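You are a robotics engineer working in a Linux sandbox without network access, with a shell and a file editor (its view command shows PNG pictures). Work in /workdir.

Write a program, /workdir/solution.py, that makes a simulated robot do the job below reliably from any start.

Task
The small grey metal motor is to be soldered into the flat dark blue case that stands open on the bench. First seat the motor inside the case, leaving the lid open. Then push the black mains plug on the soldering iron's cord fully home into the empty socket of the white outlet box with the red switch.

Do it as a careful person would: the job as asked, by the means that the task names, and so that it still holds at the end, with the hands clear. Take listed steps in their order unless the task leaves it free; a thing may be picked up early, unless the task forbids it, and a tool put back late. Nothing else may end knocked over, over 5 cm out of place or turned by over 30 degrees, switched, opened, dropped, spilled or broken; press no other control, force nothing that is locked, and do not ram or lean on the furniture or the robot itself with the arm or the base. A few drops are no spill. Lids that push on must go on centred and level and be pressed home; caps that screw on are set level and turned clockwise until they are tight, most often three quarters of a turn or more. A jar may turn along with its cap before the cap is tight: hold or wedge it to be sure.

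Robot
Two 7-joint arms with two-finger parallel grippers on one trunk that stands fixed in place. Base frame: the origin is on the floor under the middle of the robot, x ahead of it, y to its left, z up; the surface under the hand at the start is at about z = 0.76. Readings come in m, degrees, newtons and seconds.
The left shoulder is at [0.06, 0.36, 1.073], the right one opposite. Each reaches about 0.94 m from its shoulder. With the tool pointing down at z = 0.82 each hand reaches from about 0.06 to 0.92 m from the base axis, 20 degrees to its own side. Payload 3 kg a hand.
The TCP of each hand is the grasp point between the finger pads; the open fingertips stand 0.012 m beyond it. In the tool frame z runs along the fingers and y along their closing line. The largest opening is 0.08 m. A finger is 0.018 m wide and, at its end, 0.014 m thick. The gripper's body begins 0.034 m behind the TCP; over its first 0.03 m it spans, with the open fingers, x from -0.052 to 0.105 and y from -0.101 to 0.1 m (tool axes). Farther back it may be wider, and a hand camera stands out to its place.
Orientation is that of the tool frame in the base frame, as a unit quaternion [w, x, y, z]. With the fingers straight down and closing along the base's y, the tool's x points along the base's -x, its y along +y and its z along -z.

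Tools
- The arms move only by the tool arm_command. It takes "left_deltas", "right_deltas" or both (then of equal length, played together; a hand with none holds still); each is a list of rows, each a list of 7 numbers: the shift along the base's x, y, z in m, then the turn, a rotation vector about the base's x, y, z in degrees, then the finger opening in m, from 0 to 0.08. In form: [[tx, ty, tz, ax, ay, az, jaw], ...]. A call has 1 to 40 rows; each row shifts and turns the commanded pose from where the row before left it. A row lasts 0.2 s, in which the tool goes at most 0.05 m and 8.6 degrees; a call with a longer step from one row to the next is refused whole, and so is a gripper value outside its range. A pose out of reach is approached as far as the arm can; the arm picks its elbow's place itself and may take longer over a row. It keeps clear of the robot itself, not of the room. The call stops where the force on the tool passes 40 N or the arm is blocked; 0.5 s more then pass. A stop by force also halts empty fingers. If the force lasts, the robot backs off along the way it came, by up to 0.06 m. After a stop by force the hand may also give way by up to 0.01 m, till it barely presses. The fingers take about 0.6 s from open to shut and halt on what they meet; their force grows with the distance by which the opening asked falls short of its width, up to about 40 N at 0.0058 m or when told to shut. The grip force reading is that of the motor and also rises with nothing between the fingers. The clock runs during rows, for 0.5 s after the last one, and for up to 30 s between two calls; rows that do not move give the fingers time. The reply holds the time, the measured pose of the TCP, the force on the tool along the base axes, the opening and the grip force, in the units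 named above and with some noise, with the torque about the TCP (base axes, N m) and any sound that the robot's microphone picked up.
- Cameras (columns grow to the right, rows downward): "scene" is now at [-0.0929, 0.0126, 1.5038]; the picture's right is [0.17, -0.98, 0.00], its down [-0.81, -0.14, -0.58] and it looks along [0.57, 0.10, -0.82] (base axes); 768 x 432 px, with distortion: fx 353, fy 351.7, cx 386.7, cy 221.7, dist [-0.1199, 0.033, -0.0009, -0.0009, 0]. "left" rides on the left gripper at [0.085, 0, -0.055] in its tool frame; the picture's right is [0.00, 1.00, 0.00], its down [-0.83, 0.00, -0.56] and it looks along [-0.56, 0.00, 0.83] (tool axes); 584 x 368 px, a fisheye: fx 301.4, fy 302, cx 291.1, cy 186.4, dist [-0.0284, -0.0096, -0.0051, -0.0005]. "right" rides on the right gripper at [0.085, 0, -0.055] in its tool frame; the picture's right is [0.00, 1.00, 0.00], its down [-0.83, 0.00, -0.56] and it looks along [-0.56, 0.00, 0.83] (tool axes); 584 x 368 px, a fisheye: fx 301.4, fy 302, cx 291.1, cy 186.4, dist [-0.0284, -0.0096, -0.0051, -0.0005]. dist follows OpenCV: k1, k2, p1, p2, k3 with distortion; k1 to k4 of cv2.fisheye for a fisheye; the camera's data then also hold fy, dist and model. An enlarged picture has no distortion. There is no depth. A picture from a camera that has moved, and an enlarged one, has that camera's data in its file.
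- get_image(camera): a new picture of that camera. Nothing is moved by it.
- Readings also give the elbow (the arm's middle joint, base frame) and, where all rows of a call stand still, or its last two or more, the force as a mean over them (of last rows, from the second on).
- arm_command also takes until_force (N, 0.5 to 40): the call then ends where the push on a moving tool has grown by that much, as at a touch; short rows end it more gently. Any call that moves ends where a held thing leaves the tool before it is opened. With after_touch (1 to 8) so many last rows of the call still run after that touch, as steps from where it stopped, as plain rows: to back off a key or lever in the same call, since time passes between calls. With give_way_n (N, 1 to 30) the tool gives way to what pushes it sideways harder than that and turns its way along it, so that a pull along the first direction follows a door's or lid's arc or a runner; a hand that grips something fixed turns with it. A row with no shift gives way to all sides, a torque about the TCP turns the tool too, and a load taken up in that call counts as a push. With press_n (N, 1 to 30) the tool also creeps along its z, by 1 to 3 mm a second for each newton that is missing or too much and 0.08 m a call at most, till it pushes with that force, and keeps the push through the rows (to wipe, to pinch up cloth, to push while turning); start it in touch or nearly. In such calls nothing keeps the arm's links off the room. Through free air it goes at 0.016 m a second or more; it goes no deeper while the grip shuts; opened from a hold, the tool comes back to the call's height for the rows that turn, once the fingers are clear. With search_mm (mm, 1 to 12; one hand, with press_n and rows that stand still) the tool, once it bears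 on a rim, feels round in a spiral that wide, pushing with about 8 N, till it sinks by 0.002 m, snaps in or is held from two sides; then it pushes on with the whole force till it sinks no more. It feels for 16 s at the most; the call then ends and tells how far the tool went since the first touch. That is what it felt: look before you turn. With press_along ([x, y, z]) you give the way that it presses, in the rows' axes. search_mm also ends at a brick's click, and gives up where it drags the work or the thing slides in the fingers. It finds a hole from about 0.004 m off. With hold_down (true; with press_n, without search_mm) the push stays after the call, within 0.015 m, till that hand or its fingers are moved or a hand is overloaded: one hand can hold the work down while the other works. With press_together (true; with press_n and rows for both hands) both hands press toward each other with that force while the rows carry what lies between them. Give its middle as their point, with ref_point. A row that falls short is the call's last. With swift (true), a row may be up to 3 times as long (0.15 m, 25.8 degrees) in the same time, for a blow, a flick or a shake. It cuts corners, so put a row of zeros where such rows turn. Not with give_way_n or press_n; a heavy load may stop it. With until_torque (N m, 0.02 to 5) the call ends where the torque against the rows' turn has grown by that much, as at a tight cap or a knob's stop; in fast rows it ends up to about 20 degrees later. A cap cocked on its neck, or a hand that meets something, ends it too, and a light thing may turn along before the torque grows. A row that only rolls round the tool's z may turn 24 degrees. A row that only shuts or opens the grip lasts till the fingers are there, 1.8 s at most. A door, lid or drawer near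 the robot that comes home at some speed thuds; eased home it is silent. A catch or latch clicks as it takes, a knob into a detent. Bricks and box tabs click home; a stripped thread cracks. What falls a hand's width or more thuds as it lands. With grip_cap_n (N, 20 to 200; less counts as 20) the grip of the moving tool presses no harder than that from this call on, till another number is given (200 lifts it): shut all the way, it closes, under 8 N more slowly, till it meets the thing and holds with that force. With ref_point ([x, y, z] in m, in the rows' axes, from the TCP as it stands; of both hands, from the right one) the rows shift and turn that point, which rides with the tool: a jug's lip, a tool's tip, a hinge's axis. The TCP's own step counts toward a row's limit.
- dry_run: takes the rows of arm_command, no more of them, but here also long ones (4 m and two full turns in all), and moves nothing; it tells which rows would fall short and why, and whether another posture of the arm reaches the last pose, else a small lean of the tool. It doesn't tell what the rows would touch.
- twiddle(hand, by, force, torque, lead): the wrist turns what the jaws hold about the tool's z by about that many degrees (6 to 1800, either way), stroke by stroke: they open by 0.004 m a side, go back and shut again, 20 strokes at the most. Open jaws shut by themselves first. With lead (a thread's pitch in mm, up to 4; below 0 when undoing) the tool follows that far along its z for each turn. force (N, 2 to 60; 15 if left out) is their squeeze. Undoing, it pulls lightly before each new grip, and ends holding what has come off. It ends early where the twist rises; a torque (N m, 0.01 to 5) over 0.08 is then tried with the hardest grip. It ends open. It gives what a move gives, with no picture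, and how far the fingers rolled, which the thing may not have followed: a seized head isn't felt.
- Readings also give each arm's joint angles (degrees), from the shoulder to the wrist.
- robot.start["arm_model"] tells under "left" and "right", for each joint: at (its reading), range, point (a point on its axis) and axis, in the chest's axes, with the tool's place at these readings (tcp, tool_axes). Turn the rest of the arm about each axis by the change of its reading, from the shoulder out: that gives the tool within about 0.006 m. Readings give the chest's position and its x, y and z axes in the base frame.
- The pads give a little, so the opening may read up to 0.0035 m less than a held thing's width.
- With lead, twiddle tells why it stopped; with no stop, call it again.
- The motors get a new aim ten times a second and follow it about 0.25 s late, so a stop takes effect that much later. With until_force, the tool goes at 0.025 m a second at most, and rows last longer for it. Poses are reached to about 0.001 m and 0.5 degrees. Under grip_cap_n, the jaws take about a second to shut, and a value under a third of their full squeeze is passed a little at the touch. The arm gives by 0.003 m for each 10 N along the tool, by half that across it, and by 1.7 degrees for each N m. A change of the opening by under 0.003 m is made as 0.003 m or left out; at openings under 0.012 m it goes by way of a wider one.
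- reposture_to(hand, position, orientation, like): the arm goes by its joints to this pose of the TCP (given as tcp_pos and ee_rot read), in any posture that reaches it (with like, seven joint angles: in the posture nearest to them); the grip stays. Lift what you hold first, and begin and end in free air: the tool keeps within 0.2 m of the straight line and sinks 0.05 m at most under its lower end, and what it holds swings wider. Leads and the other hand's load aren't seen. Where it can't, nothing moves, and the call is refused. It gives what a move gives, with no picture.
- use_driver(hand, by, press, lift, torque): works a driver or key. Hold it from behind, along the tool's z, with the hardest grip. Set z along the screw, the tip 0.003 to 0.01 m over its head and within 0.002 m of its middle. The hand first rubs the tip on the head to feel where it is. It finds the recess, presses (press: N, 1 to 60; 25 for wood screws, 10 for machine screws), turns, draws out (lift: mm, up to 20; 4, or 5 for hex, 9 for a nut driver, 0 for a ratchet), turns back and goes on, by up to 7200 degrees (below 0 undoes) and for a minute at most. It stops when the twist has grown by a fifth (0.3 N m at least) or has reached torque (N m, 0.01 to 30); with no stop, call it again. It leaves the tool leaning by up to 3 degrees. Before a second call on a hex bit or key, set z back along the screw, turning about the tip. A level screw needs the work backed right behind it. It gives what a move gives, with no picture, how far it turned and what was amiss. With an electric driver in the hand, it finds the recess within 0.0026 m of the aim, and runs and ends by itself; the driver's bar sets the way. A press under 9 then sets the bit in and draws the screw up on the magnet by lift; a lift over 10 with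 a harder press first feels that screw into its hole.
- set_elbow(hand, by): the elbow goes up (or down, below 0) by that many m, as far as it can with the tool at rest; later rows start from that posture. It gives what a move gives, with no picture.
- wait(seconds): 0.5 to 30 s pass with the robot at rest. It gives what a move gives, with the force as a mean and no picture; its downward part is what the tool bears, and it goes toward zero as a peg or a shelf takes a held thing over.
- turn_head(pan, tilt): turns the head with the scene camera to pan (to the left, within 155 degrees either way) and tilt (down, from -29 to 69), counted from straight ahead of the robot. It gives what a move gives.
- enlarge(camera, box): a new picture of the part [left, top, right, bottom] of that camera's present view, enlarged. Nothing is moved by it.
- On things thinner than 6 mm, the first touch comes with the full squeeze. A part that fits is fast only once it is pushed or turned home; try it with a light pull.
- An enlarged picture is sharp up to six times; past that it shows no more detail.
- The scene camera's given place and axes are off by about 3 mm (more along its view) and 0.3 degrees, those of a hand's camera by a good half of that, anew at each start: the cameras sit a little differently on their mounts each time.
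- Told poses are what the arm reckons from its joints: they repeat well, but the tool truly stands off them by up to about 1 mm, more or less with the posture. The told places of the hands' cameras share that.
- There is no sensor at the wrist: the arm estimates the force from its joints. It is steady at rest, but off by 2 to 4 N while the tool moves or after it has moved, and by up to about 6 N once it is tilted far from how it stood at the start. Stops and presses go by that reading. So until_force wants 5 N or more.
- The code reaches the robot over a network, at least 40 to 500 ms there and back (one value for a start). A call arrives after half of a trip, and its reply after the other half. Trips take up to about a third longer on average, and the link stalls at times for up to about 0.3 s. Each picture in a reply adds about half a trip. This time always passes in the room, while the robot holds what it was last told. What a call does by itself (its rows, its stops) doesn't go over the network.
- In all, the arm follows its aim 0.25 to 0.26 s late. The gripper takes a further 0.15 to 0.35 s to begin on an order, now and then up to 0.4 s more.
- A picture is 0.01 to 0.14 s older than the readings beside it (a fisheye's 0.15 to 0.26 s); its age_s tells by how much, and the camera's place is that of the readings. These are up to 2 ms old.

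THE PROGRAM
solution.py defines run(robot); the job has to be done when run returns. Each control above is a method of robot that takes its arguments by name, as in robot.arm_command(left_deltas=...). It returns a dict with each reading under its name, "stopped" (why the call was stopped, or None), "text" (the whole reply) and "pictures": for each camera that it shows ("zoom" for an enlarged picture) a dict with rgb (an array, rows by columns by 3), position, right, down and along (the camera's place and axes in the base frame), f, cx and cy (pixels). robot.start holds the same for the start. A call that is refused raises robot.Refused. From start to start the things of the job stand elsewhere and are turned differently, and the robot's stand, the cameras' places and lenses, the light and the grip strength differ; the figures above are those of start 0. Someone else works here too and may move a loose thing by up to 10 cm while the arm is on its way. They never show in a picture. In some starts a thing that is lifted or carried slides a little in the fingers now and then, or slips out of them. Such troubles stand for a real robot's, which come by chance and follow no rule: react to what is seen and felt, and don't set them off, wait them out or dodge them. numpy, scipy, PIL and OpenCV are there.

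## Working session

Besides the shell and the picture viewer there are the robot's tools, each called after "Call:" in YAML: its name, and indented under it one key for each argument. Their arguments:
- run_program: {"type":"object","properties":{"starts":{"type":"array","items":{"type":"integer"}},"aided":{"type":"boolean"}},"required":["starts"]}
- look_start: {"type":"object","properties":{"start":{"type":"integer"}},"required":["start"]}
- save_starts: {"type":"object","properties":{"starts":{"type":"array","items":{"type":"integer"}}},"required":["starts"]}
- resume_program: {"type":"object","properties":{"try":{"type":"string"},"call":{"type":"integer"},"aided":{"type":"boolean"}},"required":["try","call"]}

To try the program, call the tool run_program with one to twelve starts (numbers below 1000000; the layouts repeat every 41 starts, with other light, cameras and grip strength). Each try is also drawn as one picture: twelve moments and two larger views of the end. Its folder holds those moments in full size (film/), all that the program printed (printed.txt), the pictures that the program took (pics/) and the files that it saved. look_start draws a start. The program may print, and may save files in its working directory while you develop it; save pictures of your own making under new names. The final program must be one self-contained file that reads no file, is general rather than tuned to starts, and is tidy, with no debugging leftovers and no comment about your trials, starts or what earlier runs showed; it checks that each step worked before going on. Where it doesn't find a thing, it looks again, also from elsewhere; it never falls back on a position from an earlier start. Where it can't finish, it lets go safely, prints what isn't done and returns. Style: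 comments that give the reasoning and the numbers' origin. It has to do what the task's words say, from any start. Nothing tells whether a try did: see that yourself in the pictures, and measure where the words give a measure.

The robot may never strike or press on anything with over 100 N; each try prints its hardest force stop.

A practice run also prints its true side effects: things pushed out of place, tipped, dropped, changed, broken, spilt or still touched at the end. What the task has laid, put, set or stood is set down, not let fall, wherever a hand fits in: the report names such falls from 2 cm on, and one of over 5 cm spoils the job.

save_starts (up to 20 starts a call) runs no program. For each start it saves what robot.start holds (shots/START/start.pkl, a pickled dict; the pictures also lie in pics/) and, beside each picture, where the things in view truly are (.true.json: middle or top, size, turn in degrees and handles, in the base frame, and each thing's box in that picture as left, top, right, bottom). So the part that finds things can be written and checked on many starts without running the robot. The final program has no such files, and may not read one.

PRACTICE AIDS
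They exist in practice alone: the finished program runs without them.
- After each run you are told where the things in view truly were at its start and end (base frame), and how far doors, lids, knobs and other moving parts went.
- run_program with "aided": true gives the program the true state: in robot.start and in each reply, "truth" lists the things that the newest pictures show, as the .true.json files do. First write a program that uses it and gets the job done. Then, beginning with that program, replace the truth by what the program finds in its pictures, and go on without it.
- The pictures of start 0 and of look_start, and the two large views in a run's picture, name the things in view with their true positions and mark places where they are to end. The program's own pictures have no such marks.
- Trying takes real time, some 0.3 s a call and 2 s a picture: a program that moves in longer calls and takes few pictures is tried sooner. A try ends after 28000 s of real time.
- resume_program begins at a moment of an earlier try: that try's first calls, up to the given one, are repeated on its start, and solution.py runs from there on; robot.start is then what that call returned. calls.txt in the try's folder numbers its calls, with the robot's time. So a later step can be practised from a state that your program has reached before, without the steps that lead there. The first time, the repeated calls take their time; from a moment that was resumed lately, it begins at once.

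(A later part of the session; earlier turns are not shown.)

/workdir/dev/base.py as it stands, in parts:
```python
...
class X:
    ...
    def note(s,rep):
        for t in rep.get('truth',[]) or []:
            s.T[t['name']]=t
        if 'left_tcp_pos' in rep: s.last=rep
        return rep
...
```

Call:
resume_program:
  try: "011_start20"
  call: 21
  aided: true

```text
start 20: the program ran to its end; ended at 50 s after 4 calls; force stops 1, the hardest at 95 N; side effects: none; picture: runs/012_start20/film.png
truly, at the start (base frame, m): small motor middle [0.292, 0.102, 0.77], turned -143.0 degrees; flat bit case middle [0.554, 0.136, 0.768], turned 84.0 degrees; soldering iron plug middle [0.73, 0.04, 0.781], turned 59.0 degrees; socket middle [0.885, 0.04, 0.79], turned -90.0 degrees; bit case lid middle [0.549, 0.092, 0.816], turned to 95.0 degrees (shut 0.0, open 95.0); steel parts dish middle [0.67, -0.18, 0.77], turned -90.0 degrees; white solvent dish middle [0.59, -0.29, 0.777], turned -90.0 degrees; soldering iron cord middle [0.61, 0.28, 0.765]; large screwdriver middle [0.71, 0.335, 0.771], turned -15.0 degrees; blue bottle cap middle [0.75, -0.295, 0.871], turned -90.0 degrees; nipper handle middle [0.715, 0.34, 0.778], turned to 29.8 degrees (shut 0.0, open 30.0); small screwdriver middle [0.733, 0.292, 0.767], turned -18.0 degrees; alcohol bottle middle [0.75, -0.295, 0.818], turned -90.0 degrees; spliced stiff wire middle [0.772, -0.194, 0.763], turned -82.0 degrees; wire nippers middle [0.708, 0.387, 0.767], turned 5.0 degrees
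truly, at the end (base frame, m): small motor middle [0.292, 0.102, 0.77], turned -143.0 degrees; flat bit case middle [0.554, 0.136, 0.768], turned 84.0 degrees; soldering iron plug middle [0.885, 0.04, 0.811], turned -90.0 degrees; socket middle [0.885, 0.04, 0.79], turned -90.0 degrees; bench outlet switch middle [0.886, -0.026, 0.796], turned to -12.0 degrees (shut -12.0, open 12.0); test lamp middle [0.84, -0.145, 0.784], turned -85.0 degrees; black bit tray middle [0.922, 0.237, 0.772], turned -93.0 degrees; soldering iron stand middle [1.028, 0.203, 0.803], turned -82.0 degrees; stand solder reel middle [1.03, 0.225, 0.812], turned to 0.0 degrees (shut -720.0, open 720.0); spliced stiff wire middle [0.772, -0.194, 0.763], turned -82.0 degrees; capacitors drawer middle [1.089, -0.121, 0.834], slid to 0.0 (shut 0.0, open 0.105); relays drawer middle [1.089, -0.121, 0.779], slid to 0.0 (shut 0.0, open 0.105); cells drawer middle [1.089, -0.121, 0.889], slid to 0.0 (shut 0.0, open 0.105); small green module middle [0.962, 0.309, 0.784], turned -84.0 degrees; small screwdriver middle [0.733, 0.292, 0.767], turned -18.0 degrees; copper coil middle [1.02, 0.305, 0.792], turned 9.0 degrees
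truly, parts that move: bit case lid turns from 0 (shut) to 95 (open) degrees: 95 at the start, 95 to 95 on the way, 95 at the end; nipper handle turns from 0 (shut) to 30 (open) degrees: 29.8 at the start, 29.8 to 29.8 on the way, 29.8 at the end; bench outlet switch turns from -12 (shut) to 12 (open) degrees: -12 at the start, -12 to -12 on the way, -12 at the end; stand solder reel turns from -720 (shut) to 720 (open) degrees: 0 at the start, 0 to 0 on the way, 0 at the end; capacitors drawer slides from 0 (shut) to 105 (open) mm: 0 at the start, 0 to 0 on the way, 0 at the end; relays drawer slides from 0 (shut) to 105 (open) mm: 0 at the start, 0 to 0 on the way, 0 at the end; cells drawer slides from 0 (shut) to 105 (open) mm: 0 at the start, 0 to 0 on the way, 0 at the end
42.4 left None -> [0.8761, 0.0395, 0.83] stopped in row 11 (left hand): the force on the tool changed by as much as was asked; the commanded pose now lies on the row's line, as far along as the tool got F [1.5, -1.7, 1.5] gap 0.034 39.0 ["stopped in row 11 (left hand): the force on the tool changed by as much as was asked; the commanded pose now lies on the row's line, as far along as the tool got"]
    ([0.884, 0.04, 0.816], -90.0, 4) [-0.01, 0.24, -0.1]
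47.2 left None -> [0.8765, 0.0395, 0.8271] None F [-5.5, 1.8, 27.2] gap 0.034 39.1 []
    ([0.884, 0.04, 0.813], -90.0, 4) [0.29, 0.53, -0.07]
48.7 left None -> [0.8765, 0.0395, 0.827] None F [-5.6, 1.7, 26.8] gap 0.034 38.9 []
    ([0.884, 0.04, 0.813], -90.0, 4) [0.26, 0.48, -0.05]
50.1 left None -> [0.8743, 0.04, 0.8161] stopped in row 2 (left hand): the force on the tool passed its limit at 95 N (the readings are from after the stop); the commanded pose is now the measured one F [-0.3, 0.0, 4.1] gap 0.05 0.2 ['stops so far: 1, the hardest at 95 N', 'stopped in row 2 (left hand): the force on the tool passed its limit at 95 N (the readings are from after the stop); the commanded pose is now the measured one']
    ([0.885, 0.04, 0.811], -90.0, 1) [0.14, 0.16, 0.0]
```

```bash
cd /workdir; grep -n "" runs/011_start24/calls.txt | sed -n '19,26p'; cat > dev/exp2.py <<'E'
def tp(x):
    t=x.T.get('soldering iron plug'); return t and (t['centre'],t['yaw'],t['tilt'])
def run(robot):
    x=X(robot); h='left'; D='left_deltas'
    def c(rows,**kw):
        rep=x.note(robot.arm_command(**{D:rows},**kw)); print(rep[h+'_tcp_pos'],rep[h+'_contact_force'],tp(x),'snap' in rep['text'],(rep['stopped'] or '')[:70]); return rep
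    rep=c([[0]*7]*2); F0=np.array(rep[h+'_contact_force']); F=F0*0
    for i in range(26):
        d=np.r_[np.clip(F[:2]*.0001,-.001,.001),-.004 if F[2]<4 else -.002]
        rep=c([[*d,0,0,0,0]]+[[0]*7]*2); F=np.array(rep[h+'_contact_force'])-F0
        if rep['stopped'] or F[2]>35: break
    for i in range(8):
        d=np.clip(F*.0003,-.006,.006)
        rep=c([[*d,0,0,0,0]]+[[0]*7]*2); F=np.array(rep[h+'_contact_force'])-F0
        if np.linalg.norm(F)<4: break
    c([[0,0,0,0,0,0,.05]])
E
cat dev/base.py dev/geo.py dev/exp2.py > solution.py
```

```text
19:19 33.7 s arm_command
20:20 35.4 s arm_command
21:21 35.5 s get_image
22:22 35.6 s enlarge
23:23 38.3 s arm_command
24:24 42.9 s arm_command
25:25 42.9 s get_image
26:26 43.0 s enlarge
```

Call:
resume_program:
  try: "011_start24"
  call: 22
  aided: true

```text
start 24: the program ran to its end; ended at 66 s after 26 calls; force stops 0; side effects: none; picture: runs/013_start24/film.png
truly, at the start (base frame, m): small motor middle [0.326, 0.134, 0.77], turned 131.0 degrees; flat bit case middle [0.662, 0.207, 0.768], turned -31.0 degrees; soldering iron plug middle [0.682, 0.103, 0.781], turned 94.0 degrees; socket middle [0.935, 0.09, 0.79], turned -90.0 degrees; bit case lid middle [0.624, 0.229, 0.816], turned to 95.0 degrees (shut 0.0, open 95.0); large screwdriver middle [0.76, 0.385, 0.771], turned -15.0 degrees; soldering iron cord middle [0.688, 0.378, 0.769]; nipper handle middle [0.766, 0.39, 0.778], turned to 29.8 degrees (shut 0.0, open 30.0); small screwdriver middle [0.783, 0.342, 0.767], turned -18.0 degrees; wire nippers middle [0.758, 0.437, 0.767], turned 5.0 degrees; white solvent dish middle [0.64, -0.24, 0.777], turned -90.0 degrees; red test probe middle [0.82, 0.418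, 0.77], turned -138.0 degrees; steel parts dish middle [0.72, -0.13, 0.77], turned -90.0 degrees; black test probe middle [0.809, 0.489, 0.766], turned 10.0 degrees; old toothbrush middle [0.843, 0.404, 0.767], turned -37.0 degrees; black meter lead middle [0.723, 0.581, 0.763]
truly, at the end (base frame, m): small motor middle [0.326, 0.134, 0.77], turned 131.0 degrees; flat bit case middle [0.662, 0.207, 0.768], turned -31.0 degrees; soldering iron plug middle [0.935, 0.09, 0.816], turned -90.0 degrees; socket middle [0.935, 0.09, 0.79], turned -90.0 degrees; bench outlet switch middle [0.936, 0.024, 0.796], turned to -12.0 degrees (shut -12.0, open 12.0); test lamp middle [0.89, -0.095, 0.784], turned -85.0 degrees; rusty old soldering tip middle [0.986, 0.276, 0.767], turned -145.0 degrees; black bit tray middle [0.972, 0.287, 0.772], turned -93.0 degrees; worn soldering tip middle [0.984, 0.286, 0.767], turned -143.0 degrees; soldering iron stand middle [1.078, 0.253, 0.803], turned -82.0 degrees; stand solder reel middle [1.08, 0.275, 0.812], turned to 0.0 degrees (shut -720.0, open 720.0); spliced stiff wire middle [0.822, -0.144, 0.763], turned -82.0 degrees; capacitors drawer middle [1.139, -0.071, 0.834], slid to 0.0 (shut 0.0, open 0.105); relays drawer middle [1.139, -0.071, 0.779], slid to 0.0 (shut 0.0, open 0.105); cells drawer middle [1.139, -0.071, 0.889], slid to 0.0 (shut 0.0, open 0.105); small screwdriver middle [0.783, 0.342, 0.767], turned -18.0 degrees
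truly, parts that move: bit case lid turns from 0 (shut) to 95 (open) degrees: 95 at the start, 95 to 95 on the way, 95 at the end; nipper handle turns from 0 (shut) to 30 (open) degrees: 29.8 at the start, 29.8 to 29.8 on the way, 29.8 at the end; tweezer leaf turns from 0 (shut) to 3 (open) degrees: 3.2 at the start, 3.2 to 3.2 on the way, 3.2 at the end; bench outlet switch turns from -12 (shut) to 12 (open) degrees: -12 at the start, -12 to -12 on the way, -12 at the end; stand solder reel turns from -720 (shut) to 720 (open) degrees: 0 at the start, 0 to 0 on the way, 0 at the end; capacitors drawer slides from 0 (shut) to 105 (open) mm: 0 at the start, 0 to 0 on the way, 0 at the end; cells drawer slides from 0 (shut) to 105 (open) mm: 0 at the start, 0 to 0 on the way, 0 at the end; relays drawer slides from 0 (shut) to 105 (open) mm: 0 at the start, 0 to 0 on the way, 0 at the end
[0.9208, 0.0897, 0.8411] [-0.5, -0.8, 1.3] ([0.932, 0.089, 0.827], -90.0, 6) False 
[0.9209, 0.0901, 0.8371] [0.0, -1.3, 1.4] ([0.932, 0.09, 0.823], -90.0, 6) False 
[0.9217, 0.0902, 0.8334] [2.5, -0.7, 1.6] ([0.933, 0.09, 0.819], -90.0, 6) False 
[0.9218, 0.0901, 0.832] [-2.8, 1.5, 6.9] ([0.933, 0.09, 0.818], -90.0, 6) False 
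[0.9216, 0.0901, 0.8319] [-0.2, 0.8, 8.8] ([0.933, 0.09, 0.818], -90.0, 7) False 
[0.9218, 0.0901, 0.8311] [-0.5, 1.3, 11.4] ([0.933, 0.09, 0.817], -90.0, 7) False 
[0.9218, 0.0901, 0.8306] [-0.3, 0.5, 12.2] ([0.933, 0.09, 0.817], -90.0, 7) False 
[0.9216, 0.0899, 0.8304] [-5.5, 3.3, 15.5] ([0.933, 0.09, 0.816], -90.0, 7) False 
[0.9217, 0.09, 0.83] [-6.9, 2.7, 17.4] ([0.933, 0.09, 0.816], -90.0, 6) False 
[0.9217, 0.09, 0.83] [-2.8, 1.8, 20.1] ([0.933, 0.09, 0.816], -90.0, 7) False 
[0.9217, 0.09, 0.83] [-7.2, 2.9, 22.9] ([0.933, 0.09, 0.816], -90.0, 6) False 
[0.9217, 0.0901, 0.8299] [-1.8, 2.0, 24.9] ([0.933, 0.09, 0.816], -90.0, 7) False 
[0.9217, 0.0901, 0.8299] [-3.5, 0.3, 27.0] ([0.933, 0.09, 0.816], -90.0, 7) False 
[0.9218, 0.0901, 0.8299] [-10.7, 2.7, 30.8] ([0.933, 0.09, 0.816], -90.0, 6) False 
[0.9218, 0.0901, 0.8299] [-3.3, 1.0, 32.4] ([0.933, 0.09, 0.816], -90.0, 7) False 
[0.9218, 0.0901, 0.8299] [3.4, -1.0, 33.8] ([0.933, 0.09, 0.816], -90.0, 7) False 
[0.9219, 0.0902, 0.8296] [-2.2, 1.1, 37.1] ([0.933, 0.09, 0.816], -90.0, 7) False 
[0.9219, 0.0902, 0.8296] [10.0, -4.6, 28.2] ([0.933, 0.09, 0.816], -90.0, 7) False 
[0.9221, 0.0901, 0.8295] [-3.5, -0.2, 21.5] ([0.933, 0.09, 0.816], -90.0, 6) False 
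[0.9221, 0.0902, 0.8294] [12.9, -6.3, 12.3] ([0.933, 0.09, 0.816], -90.0, 6) False 
[0.9228, 0.0899, 0.8298] [-9.5, 2.9, 10.4] ([0.933, 0.09, 0.816], -90.0, 5) False 
[0.9223, 0.0901, 0.8296] [11.0, -5.2, 4.6] ([0.933, 0.09, 0.816], -90.0, 6) False 
[0.9231, 0.0899, 0.8299] [-7.4, 2.3, 5.5] ([0.934, 0.09, 0.816], -90.0, 4) False 
[0.9228, 0.09, 0.8298] [7.4, -3.6, -0.1] ([0.933, 0.09, 0.816], -90.0, 5) False 
[0.9232, 0.09, 0.8299] [-5.2, 0.1, 3.5] ([0.934, 0.09, 0.816], -90.0, 4) False 
[0.9232, 0.0899, 0.8299] [1.1, -0.5, 0.6] ([0.935, 0.09, 0.816], -90.0, 0) False
```

```bash
mkdir -p /workdir/src; cd /workdir; cat > src/a_head.py <<'E'
"""Seat the motor in the open case, then push the iron's plug into the socket.

The things are found by colour and placed by fitting their outlines to
pictures from several cameras. Each move is first tried on a model of the arm,
because the light lid stands in the way and the socket lies at the very end of
the arm's reach: it is reached only with the fingers pitched forward. Where the
plug can't be picked up at that pitch, it is picked up more steeply and swung
upright in the fingers by pushing its pins against the outlet's front edge.

Lengths are in m, angles in degrees, forces in N, places in the base frame.
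"""
import itertools

import cv2
import numpy as np
from scipy.spatial.transform import Rotation as Rot

BENCH = 0.76                # the bench top, as the task gives it
UP = np.array([0.0, 0.0, 1.0])
SIDE = {"left": 1, "right": -1}

# Sizes of the things, measured from close pictures.
MOTOR_RADIUS, MOTOR_BODY, MOTOR_SHAFT = 0.0105, 0.027, 0.007
CASE = np.array([0.078, 0.118, 0.017])      # the hinge runs along its -x edge
CASE_WALL = 0.002
LID_OPEN = 95.0
PLUG = np.array([0.034, 0.034, 0.024])      # cord towards -x, pins down
PIN_LENGTH, PIN_SPACING, PIN_RADIUS = 0.019, 0.019, 0.002
TIPS = np.array([0.0, 0.0, -PLUG[2] / 2 - PIN_LENGTH])
PLATE_TOP = BENCH + 0.041   # the socket's flat face
PLATE_HALF = 0.042
SWITCH_OFFSET = 0.066       # from the socket's middle to the red switch

PAD = 0.004                 # the middle of the pads lies this far past the TCP


class Setback(Exception):
    """A step didn't work out; the caller lets go, looks again and retries."""


# --------------------------------------------------------------- geometry
# A hand pose is (x, y, z, heading, pitch, roll) of the middle of the pads.
# With the fingers down, heading is the side where the hand's camera sits;
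# pitch swings the fingertips to that side.

def turn(axes, angles):
    return Rot.from_euler(axes, angles, degrees=True).as_matrix()


def wrap(angle):
    return (angle + 180.0) % 360.0 - 180.0


def bearing(vector):
    return np.degrees(np.arctan2(vector[..., 1], vector[..., 0]))


def level(angle):
    """The level unit vector with that bearing."""
    return turn("z", angle)[..., 0]


def unit(vector):
    return vector / np.linalg.norm(vector, axis=-1, keepdims=True)


def tool_axes(pose):
    return turn("ZXY", pose[..., [3, 5, 4]] + [0, 180, 0])


def tool_point(pose):
    return pose[..., :3] - PAD * tool_axes(pose)[..., 2]


def pose_of(point, axes):
    heading, roll, pitch = Rot.from_matrix(axes * [1, -1, -1]).as_euler("ZXY", degrees=True)
    return np.r_[point, heading, -pitch, roll]


def shifted(pose, shift):
    return pose + np.r_[shift, 0, 0, 0]


def raised(pose, height):
    return shifted(pose, UP * max(0.0, height - pose[2]))


def sample(route, step, angle):
    """Poses along a route (or a batch of routes), its first one left out."""
    poses = []
    for a, b in zip(route, route[1:]):
        change = b - a
        count = max(1, np.linalg.norm(change[..., :3], axis=-1).max() / step,
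                    np.linalg.norm(change[..., 3:], axis=-1).max() / angle)
        poses += list(np.linspace(a, b, int(np.ceil(count)) + 1)[1:])
    return np.array(poses)


def corners(size, middle=(0, 0, 0)):
    return np.array(list(itertools.product((-0.5, 0.5), repeat=3))) * size + middle


def box_skin(size, step=0.007):
    """Points on the faces of a box round the origin."""
    lines = [np.linspace(-1, 1, max(2, int(side / step) + 1)) for side in size]
    grid = np.stack(np.meshgrid(*lines), -1).reshape(-1, 3)
    return grid[np.abs(grid).max(1) == 1] * size / 2


def on_case(case, points):
    """From the case's frame to the base frame; a case is (x, y, yaw, lid)."""
    return points @ turn("z", case[2]).T + [case[0], case[1], BENCH]


def on_lid(case, points):
    """The same from a frame in the middle of the lid."""
    from_hinge = points + [CASE[0] / 2, 0, CASE_WALL / 2]
    return on_case(case, from_hinge @ turn("y", -case[3]).T + [-CASE[0] / 2, 0, CASE[2]])


def case_skin(case):
    tray = box_skin(CASE)
    walls = tray[(np.abs(tray[:, :2]) > CASE[:2] / 2 - 1e-6).any(1)] + UP * CASE[2] / 2
    lid = box_skin(np.r_[CASE[:2], CASE_WALL])
    return np.r_[on_case(case, walls), on_lid(case, lid)]


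def plug_axes(plug):
    """A plug is (x, y, z, yaw, roll, tilt) of the middle of its body; tilt
    swings the pins away from the cord."""
    return turn("ZXY", plug[3:] * [1, 1, -1])


# ------------------------------------------------------- the arm as a model

class ArmModel:
    """Kinematics from robot.start["arm_model"], for many postures at once."""

    def __init__(self, model, chest):
        self.zero = np.array(model["at"])
        self.low, self.high = np.array(model["range"]).T + [[3], [-3]]
        self.low[3] = 33        # the elbow is straight, and useless, at 27
        self.points = np.array(model["point"]) + chest
        self.axes = unit(np.array(model["axis"]))
        self.tcp = np.array(model["tcp"]) + chest
        self.tool = Rot.from_matrix(np.array(model["tool_axes"]).T).as_matrix()

    def forward(self, joints):
        """The TCP, the tool's axes, and each joint's point and axis."""
        spin, shift = np.tile(np.eye(3), (len(joints), 1, 1)), np.zeros((len(joints), 3))
        points, axes = [], []
        for j, angle in enumerate(np.radians(joints - self.zero).T):
            points.append(spin @ self.points[j] + shift)
            axes.append(spin @ self.axes[j])
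            link = Rot.from_rotvec(axes[j] * angle[:, None])
            spin = link.as_matrix() @ spin
            shift = link.apply(shift - points[j]) + points[j]
        return spin @ self.tcp + shift, spin @ self.tool, np.stack(points, 1), np.stack(axes, 1)

    def follow(self, joints, poses):
        """Postures for the poses by least joint motion, as the robot moves,
        and what is left of the way (a radian counts as 0.3 m)."""
        goal, goal_axes = tool_point(poses), tool_axes(poses)
        for _ in range(6):
            tcp, tool, points, axes = self.forward(joints)
            error = np.c_[goal - tcp, 0.3 * Rot.from_matrix(goal_axes @ tool.swapaxes(1, 2)).as_rotvec()]
            miss = np.linalg.norm(error, axis=1)
            if miss.max() < 3e-4:
                break
            effect = np.concatenate([np.cross(axes, tcp[:, None] - points), 0.3 * axes], 2)
            for _ in range(2):      # the second time without joints at their stops
                normal = effect.swapaxes(1, 2) @ effect + 1e-4 * np.eye(6)
                step = np.degrees(effect @ np.linalg.solve(normal, error[..., None]))[..., 0]
                stuck = np.where(step < 0, joints <= self.low, joints >= self.high)
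                effect = effect * ~stuck[..., None]
            step /= np.maximum(1, np.abs(step).max(1, keepdims=True) / 20)
            joints = np.clip(joints + step, self.low, self.high)
        return joints, miss

    def wrist_balls(self, joints):
        """Middles of balls of radius WRIST that cover the wrist and forearm."""
        tcp, tool, points, axes = self.forward(joints)
        wrist, across, back = points[:, 5], axes[:, 5], unit(points[:, 3] - points[:, 5])
        balls = [wrist + a * across + b * back for a, b in
                 ((0, 0), (0.04, 0), (0.08, 0), (0.075, 0.07), (0.04, 0.15), (0, 0.23))]
        balls += [tcp - d * tool[..., 2] for d in (0.145, 0.18, 0.215)]
        return np.stack(balls, 1)


WRIST = 0.058


def hand_boxes(gap):
    """The hand as boxes in the tool frame, as rows of (from, to) for x, y and
    z: measured from pictures that one hand took of the other."""
    boxes = [(-0.019, 0.019, -0.104, 0.104, -0.050, -0.033),    # the body
             (-0.027, 0.027, -0.104, 0.104, -0.075, -0.050),
             (-0.032, 0.032, -0.104, 0.104, -0.155, -0.075),
             (-0.053, -0.027, -0.018, 0.018, -0.086, -0.043),   # its connector
             (0.072, 0.113, -0.016, 0.016, -0.085, -0.045),     # the camera
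             (0.030, 0.080, -0.008, 0.008, -0.100, -0.068)]     # its bracket
    for half, inner, outer, z0, z1 in ((0.011, 0.011, 0.027, -0.036, -0.014),
                                       (0.010, 0.008, 0.021, -0.014, -0.006),
                                       (0.009, 0.000, 0.014, -0.006, 0.013)):
        boxes += [(-half, half, gap / 2 + inner, gap / 2 + outer, z0, z1),
                  (-half, half, -gap / 2 - outer, -gap / 2 - inner, z0, z1)]
    return np.array(boxes).reshape(-1, 3, 2)


AMPLE = 0.03    # more room than this makes no difference


def hand_room(pose, boxes, obstacles):
    """The least distance from the boxes to the obstacle points, and to the
    bench for all but the fingers."""
    middles, halves = boxes.mean(2), (boxes[..., 1] - boxes[..., 0]) / 2
    axes, tcp = tool_axes(pose), tool_point(pose)
    heights = tcp[2] + middles @ axes[2] - halves @ np.abs(axes[2]) - BENCH
    room = min(AMPLE, heights[:6].min())
    local = (obstacles - tcp) @ axes
    local = local[((local > boxes[..., 0].min(0) - AMPLE) & (local < boxes[..., 1].max(0) + AMPLE)).all(1)]
    if len(local):
        outside = np.abs(local[:, None] - middles) - halves
        room = min(room, (np.linalg.norm(outside.clip(0), axis=2) + outside.max(2).clip(None, 0)).min())
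    return room


def try_routes(model, joints, routes, boxes, obstacles):
    """End postures of the routes, and the least room along each; -1 where
    the arm can't follow. Routes are indexed by route, waypoint, coordinate."""
    routes = np.array(routes)
    joints = np.broadcast_to(joints, (len(routes), 7))
    room = np.full(len(routes), AMPLE)
    tall = obstacles[obstacles[:, 2] > BENCH + 0.03][::3]
    for poses in sample(routes.swapaxes(0, 1), 0.02, 10):
        joints, miss = model.follow(joints, poses)
        room[miss > 0.002] = -1
        balls = model.wrist_balls(joints)
        for i in np.flatnonzero(room > 0):
            low = balls[i][balls[i][:, 2] < tall[:, 2].max() + WRIST + AMPLE]
            if len(low):
                room[i] = min(room[i], np.linalg.norm(low[:, None] - tall, axis=2).min() - WRIST)
            room[i] = min(room[i], hand_room(poses[i], boxes, obstacles))
    return joints, room


E
cat > src/c_rig.py <<'E'
# --------------------------------------------------------------- the robot

class Rig:
    """The robot's controls in terms of poses and routes."""

    def __init__(self, robot):
        self.robot = robot
        self.now = robot.start
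        chest = np.array(robot.start["chest position"])
        self.models = {h: ArmModel(robot.start["arm_model"][h], chest) for h in SIDE}
        self.heading = {h: 180.0 * side for h, side in SIDE.items()}
        self.jaw = dict.fromkeys(SIDE, 0.08)
        self.aim = {h: self.pose(h)[:3] for h in SIDE}
        self.snapped = False

    def call(self, control, **arguments):
        try:
            reply = getattr(self.robot, control)(**arguments)
        except self.robot.Refused as refusal:
            raise Setback(f"{control} was refused: {refusal}") from None
        if "left_tcp_pos" in reply:
            self.now = reply
        self.snapped |= "snap" in reply["text"]
        return reply

    def pose(self, hand):
        """The measured pose, its heading counted on through whole turns."""
        w, x, y, z = self.now[hand + "_ee_rot"]
        axes = Rot.from_quat([x, y, z, w]).as_matrix()
        pose = pose_of(self.now[hand + "_tcp_pos"] + PAD * axes[:, 2], axes)
        pose[3] = self.heading[hand] + wrap(pose[3] - self.heading[hand])
        return pose

    def joints(self, hand):
        return np.array(self.now[hand + "_joint angles"])

    def force(self, hand):
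        return np.array(self.now[hand + "_contact_force"])

    def gap(self, hand):
        return self.now[hand + "_finger_gap"]

    def rows(self, hand, poses):
        axes = tool_axes(poses)
        turns = np.degrees(Rot.from_matrix(axes[1:] @ axes[:-1].swapaxes(1, 2)).as_rotvec())
        return np.c_[np.diff(tool_point(poses), axis=0), turns, np.full(len(turns), self.jaw[hand])].tolist()

    def move(self, hand, route, speed=0.2, touch=None):
        """Follow the route from the measured pose, which also takes out what
        the last move fell short. With touch (N), stop at a contact and say so."""
        route = [self.pose(hand), *route]
        poses = np.r_[[route[0]], sample(route, 0.2 * speed, min(8.0, 60 * speed))]
        for first in range(0, len(poses) - 1, 12 if np.ptp(poses[:, 3]) > 170 else 40):
            part = poses[first:first + (13 if np.ptp(poses[:, 3]) > 170 else 41)]
            limit = {"until_force": touch} if touch else {}
            reply = self.call("arm_command", **{hand + "_deltas": self.rows(hand, part)}, **limit)
            self.heading[hand] = part[len(part) // 2, 3]
            reached = self.pose(hand)
            self.heading[hand], self.aim[hand] = reached[3], reached[:3]
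            if touch and "as much as was asked" in (reply["stopped"] or ""):
                return True
            if reply["stopped"]:
                raise Setback(reply["stopped"])
            if np.linalg.norm((reached - part[-1]) * [1, 1, 1, 0.003, 0.003, 0.003]) > 0.02:
                raise Setback("the hand fell short of its goal")
        return False

    def settle(self, hand, pose):
        """Go to the pose, and correct until it is met within half a millimetre."""
        for _ in range(3):
            self.move(hand, [pose, pose], speed=0.04)
            if np.linalg.norm((self.pose(hand) - pose)[:3]) < 0.0005:
                break

    def nudge(self, hand, shift):
        """Shift the commanded pose slowly, in contact, and wait for the force."""
        count = int(np.linalg.norm(shift) / 0.003) + 1
        rows = [[*(shift / count).tolist(), 0, 0, 0, self.jaw[hand]]] * count
        reply = self.call("arm_command", **{hand + "_deltas": rows + [[0] * 6 + [self.jaw[hand]]] * 2})
        self.aim[hand] = self.pose(hand)[:3] if reply["stopped"] else self.aim[hand] + shift

    def unload(self, hand):
        """Take the commanded pose back to where the hand is. A hand that lets
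        go while it presses would leap onto what lies under it."""
        for _ in range(3):
            give = self.pose(hand)[:3] - self.aim[hand]
            if np.linalg.norm(give) < 0.0015:
                break
            self.nudge(hand, give)

    def grip(self, hand, opening, force=200):
        self.jaw[hand] = opening
        self.call("arm_command", **{hand + "_deltas": [[0] * 6 + [opening]]}, grip_cap_n=force)
        return self.gap(hand)

    def can_follow(self, hand, route):
        """The robot's own word on a route; it also knows where its body is."""
        route = [self.pose(hand), *route]
        poses = np.r_[[route[0]], sample(route, 0.3, 45)]
        reply = self.call("dry_run", **{hand + "_deltas": self.rows(hand, poses)[:40]})
        return "would fall short" not in reply["text"]

    def picture(self, camera):
        return self.call("get_image", camera=camera)["pictures"][camera]


E
python3 - <<'E'
import pickle
d=pickle.load(open('/workdir/shots/0/start.pkl','rb'))
print(d.keys()); print(d['text'][:1500])
for c in d['pictures'].values(): print({k:v for k,v in c.items() if k!='rgb'})
E
```

```text
dict_keys(['stopped', 'text', 'clock', 'left_tcp_pos', 'left_ee_rot', 'left_contact_force', 'left_moment', 'left_finger_gap', 'left_gripper_force', 'left_joint angles', 'left_elbow', 'right_tcp_pos', 'right_ee_rot', 'right_contact_force', 'right_moment', 'right_finger_gap', 'right_gripper_force', 'right_joint angles', 'right_elbow', 'chest position', 'chest axes', 'head pan, tilt', 'pictures', 'arm_model'])
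clock: 0.0
left_tcp_pos: [0.6154, 0.2651, 1.0873]
left_ee_rot: [0.0, 0.0, 1.0, 0.0]
left_contact_force: [0.0, 0.0, 0.0]
left_moment: [0.0, 0.0, 0.0]
left_finger_gap: 0.0802
left_gripper_force: 0.1
left_joint angles: [5.9, 2.0, 3.8, 113.6, -0.1, 64.4, 9.8]
left_elbow: [0.1519, 0.345, 1.386]
right_tcp_pos: [0.5581, -0.1612, 1.0676]
right_ee_rot: [0.0, 0.0, 1.0, 0.0]
right_contact_force: [0.0, 0.0, 0.0]
right_moment: [0.0, 0.0, 0.0]
right_finger_gap: 0.0802
right_gripper_force: 0.0
right_joint angles: [17.5, -1.7, 4.2, 121.1, 0.2, 60.5, 21.7]
right_elbow: [0.128, -0.3319, 1.391]
chest position: [0.0001, 0.0001, 1.0729]
chest axes: [[1.0, -0.0002, 0.0], [0.0002, 1.0, 0.0], [0.0, 0.0, 1.0]]
head pan, tilt: [10.0, 54.9]
{'position': array([-0.0929,  0.0126,  1.5038]), 'right': array([ 0.1734, -0.9849,  0.    ]), 'down': array([-0.8055, -0.1418, -0.5754]), 'along': array([ 0.5667,  0.0998, -0.8178]), 'f': 353.0, 'cx': 386.7, 'cy': 221.7, 'fy': 351.7, 'dist': array([-0.1199,  0.033 , -0.0009, -0.0009,  0.    ]), 'model': 'radial', 'age_s': 0.03}
{'position': array([ 0.4733, -0.162 ,  1.1208]), 'right': array([ 5.e-04,  1.e+00, -9.e-04]), 'down': array([8.274e-01, 1.000e-04, 5.617e-01]), 'along': array([ 0.5617, -0.001 , -0.8274]), 'f': 301.4, 'cx': 291.1, 'cy': 186.4, 'fy': 302.0, 'dist': array([-0.0284, -0.0096, -0.0051, -0.0005]), 'model': 'fisheye', 'age_s': 0.256}
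{'position': array([0.5301, 0.264 , 1.1421]), 'right': array([-0.    ,  1.    , -0.0013]), 'down': array([8.274e-01, 8.000e-04, 5.617e-01]), 'along': array([ 0.5617, -0.001 , -0.8274]), 'f': 301.4, 'cx': 291.1, 'cy': 186.4, 'fy': 302.0, 'dist': array([-0.0284, -0.0096, -0.0051, -0.0005]), 'model': 'fisheye', 'age_s': 0.208}
```

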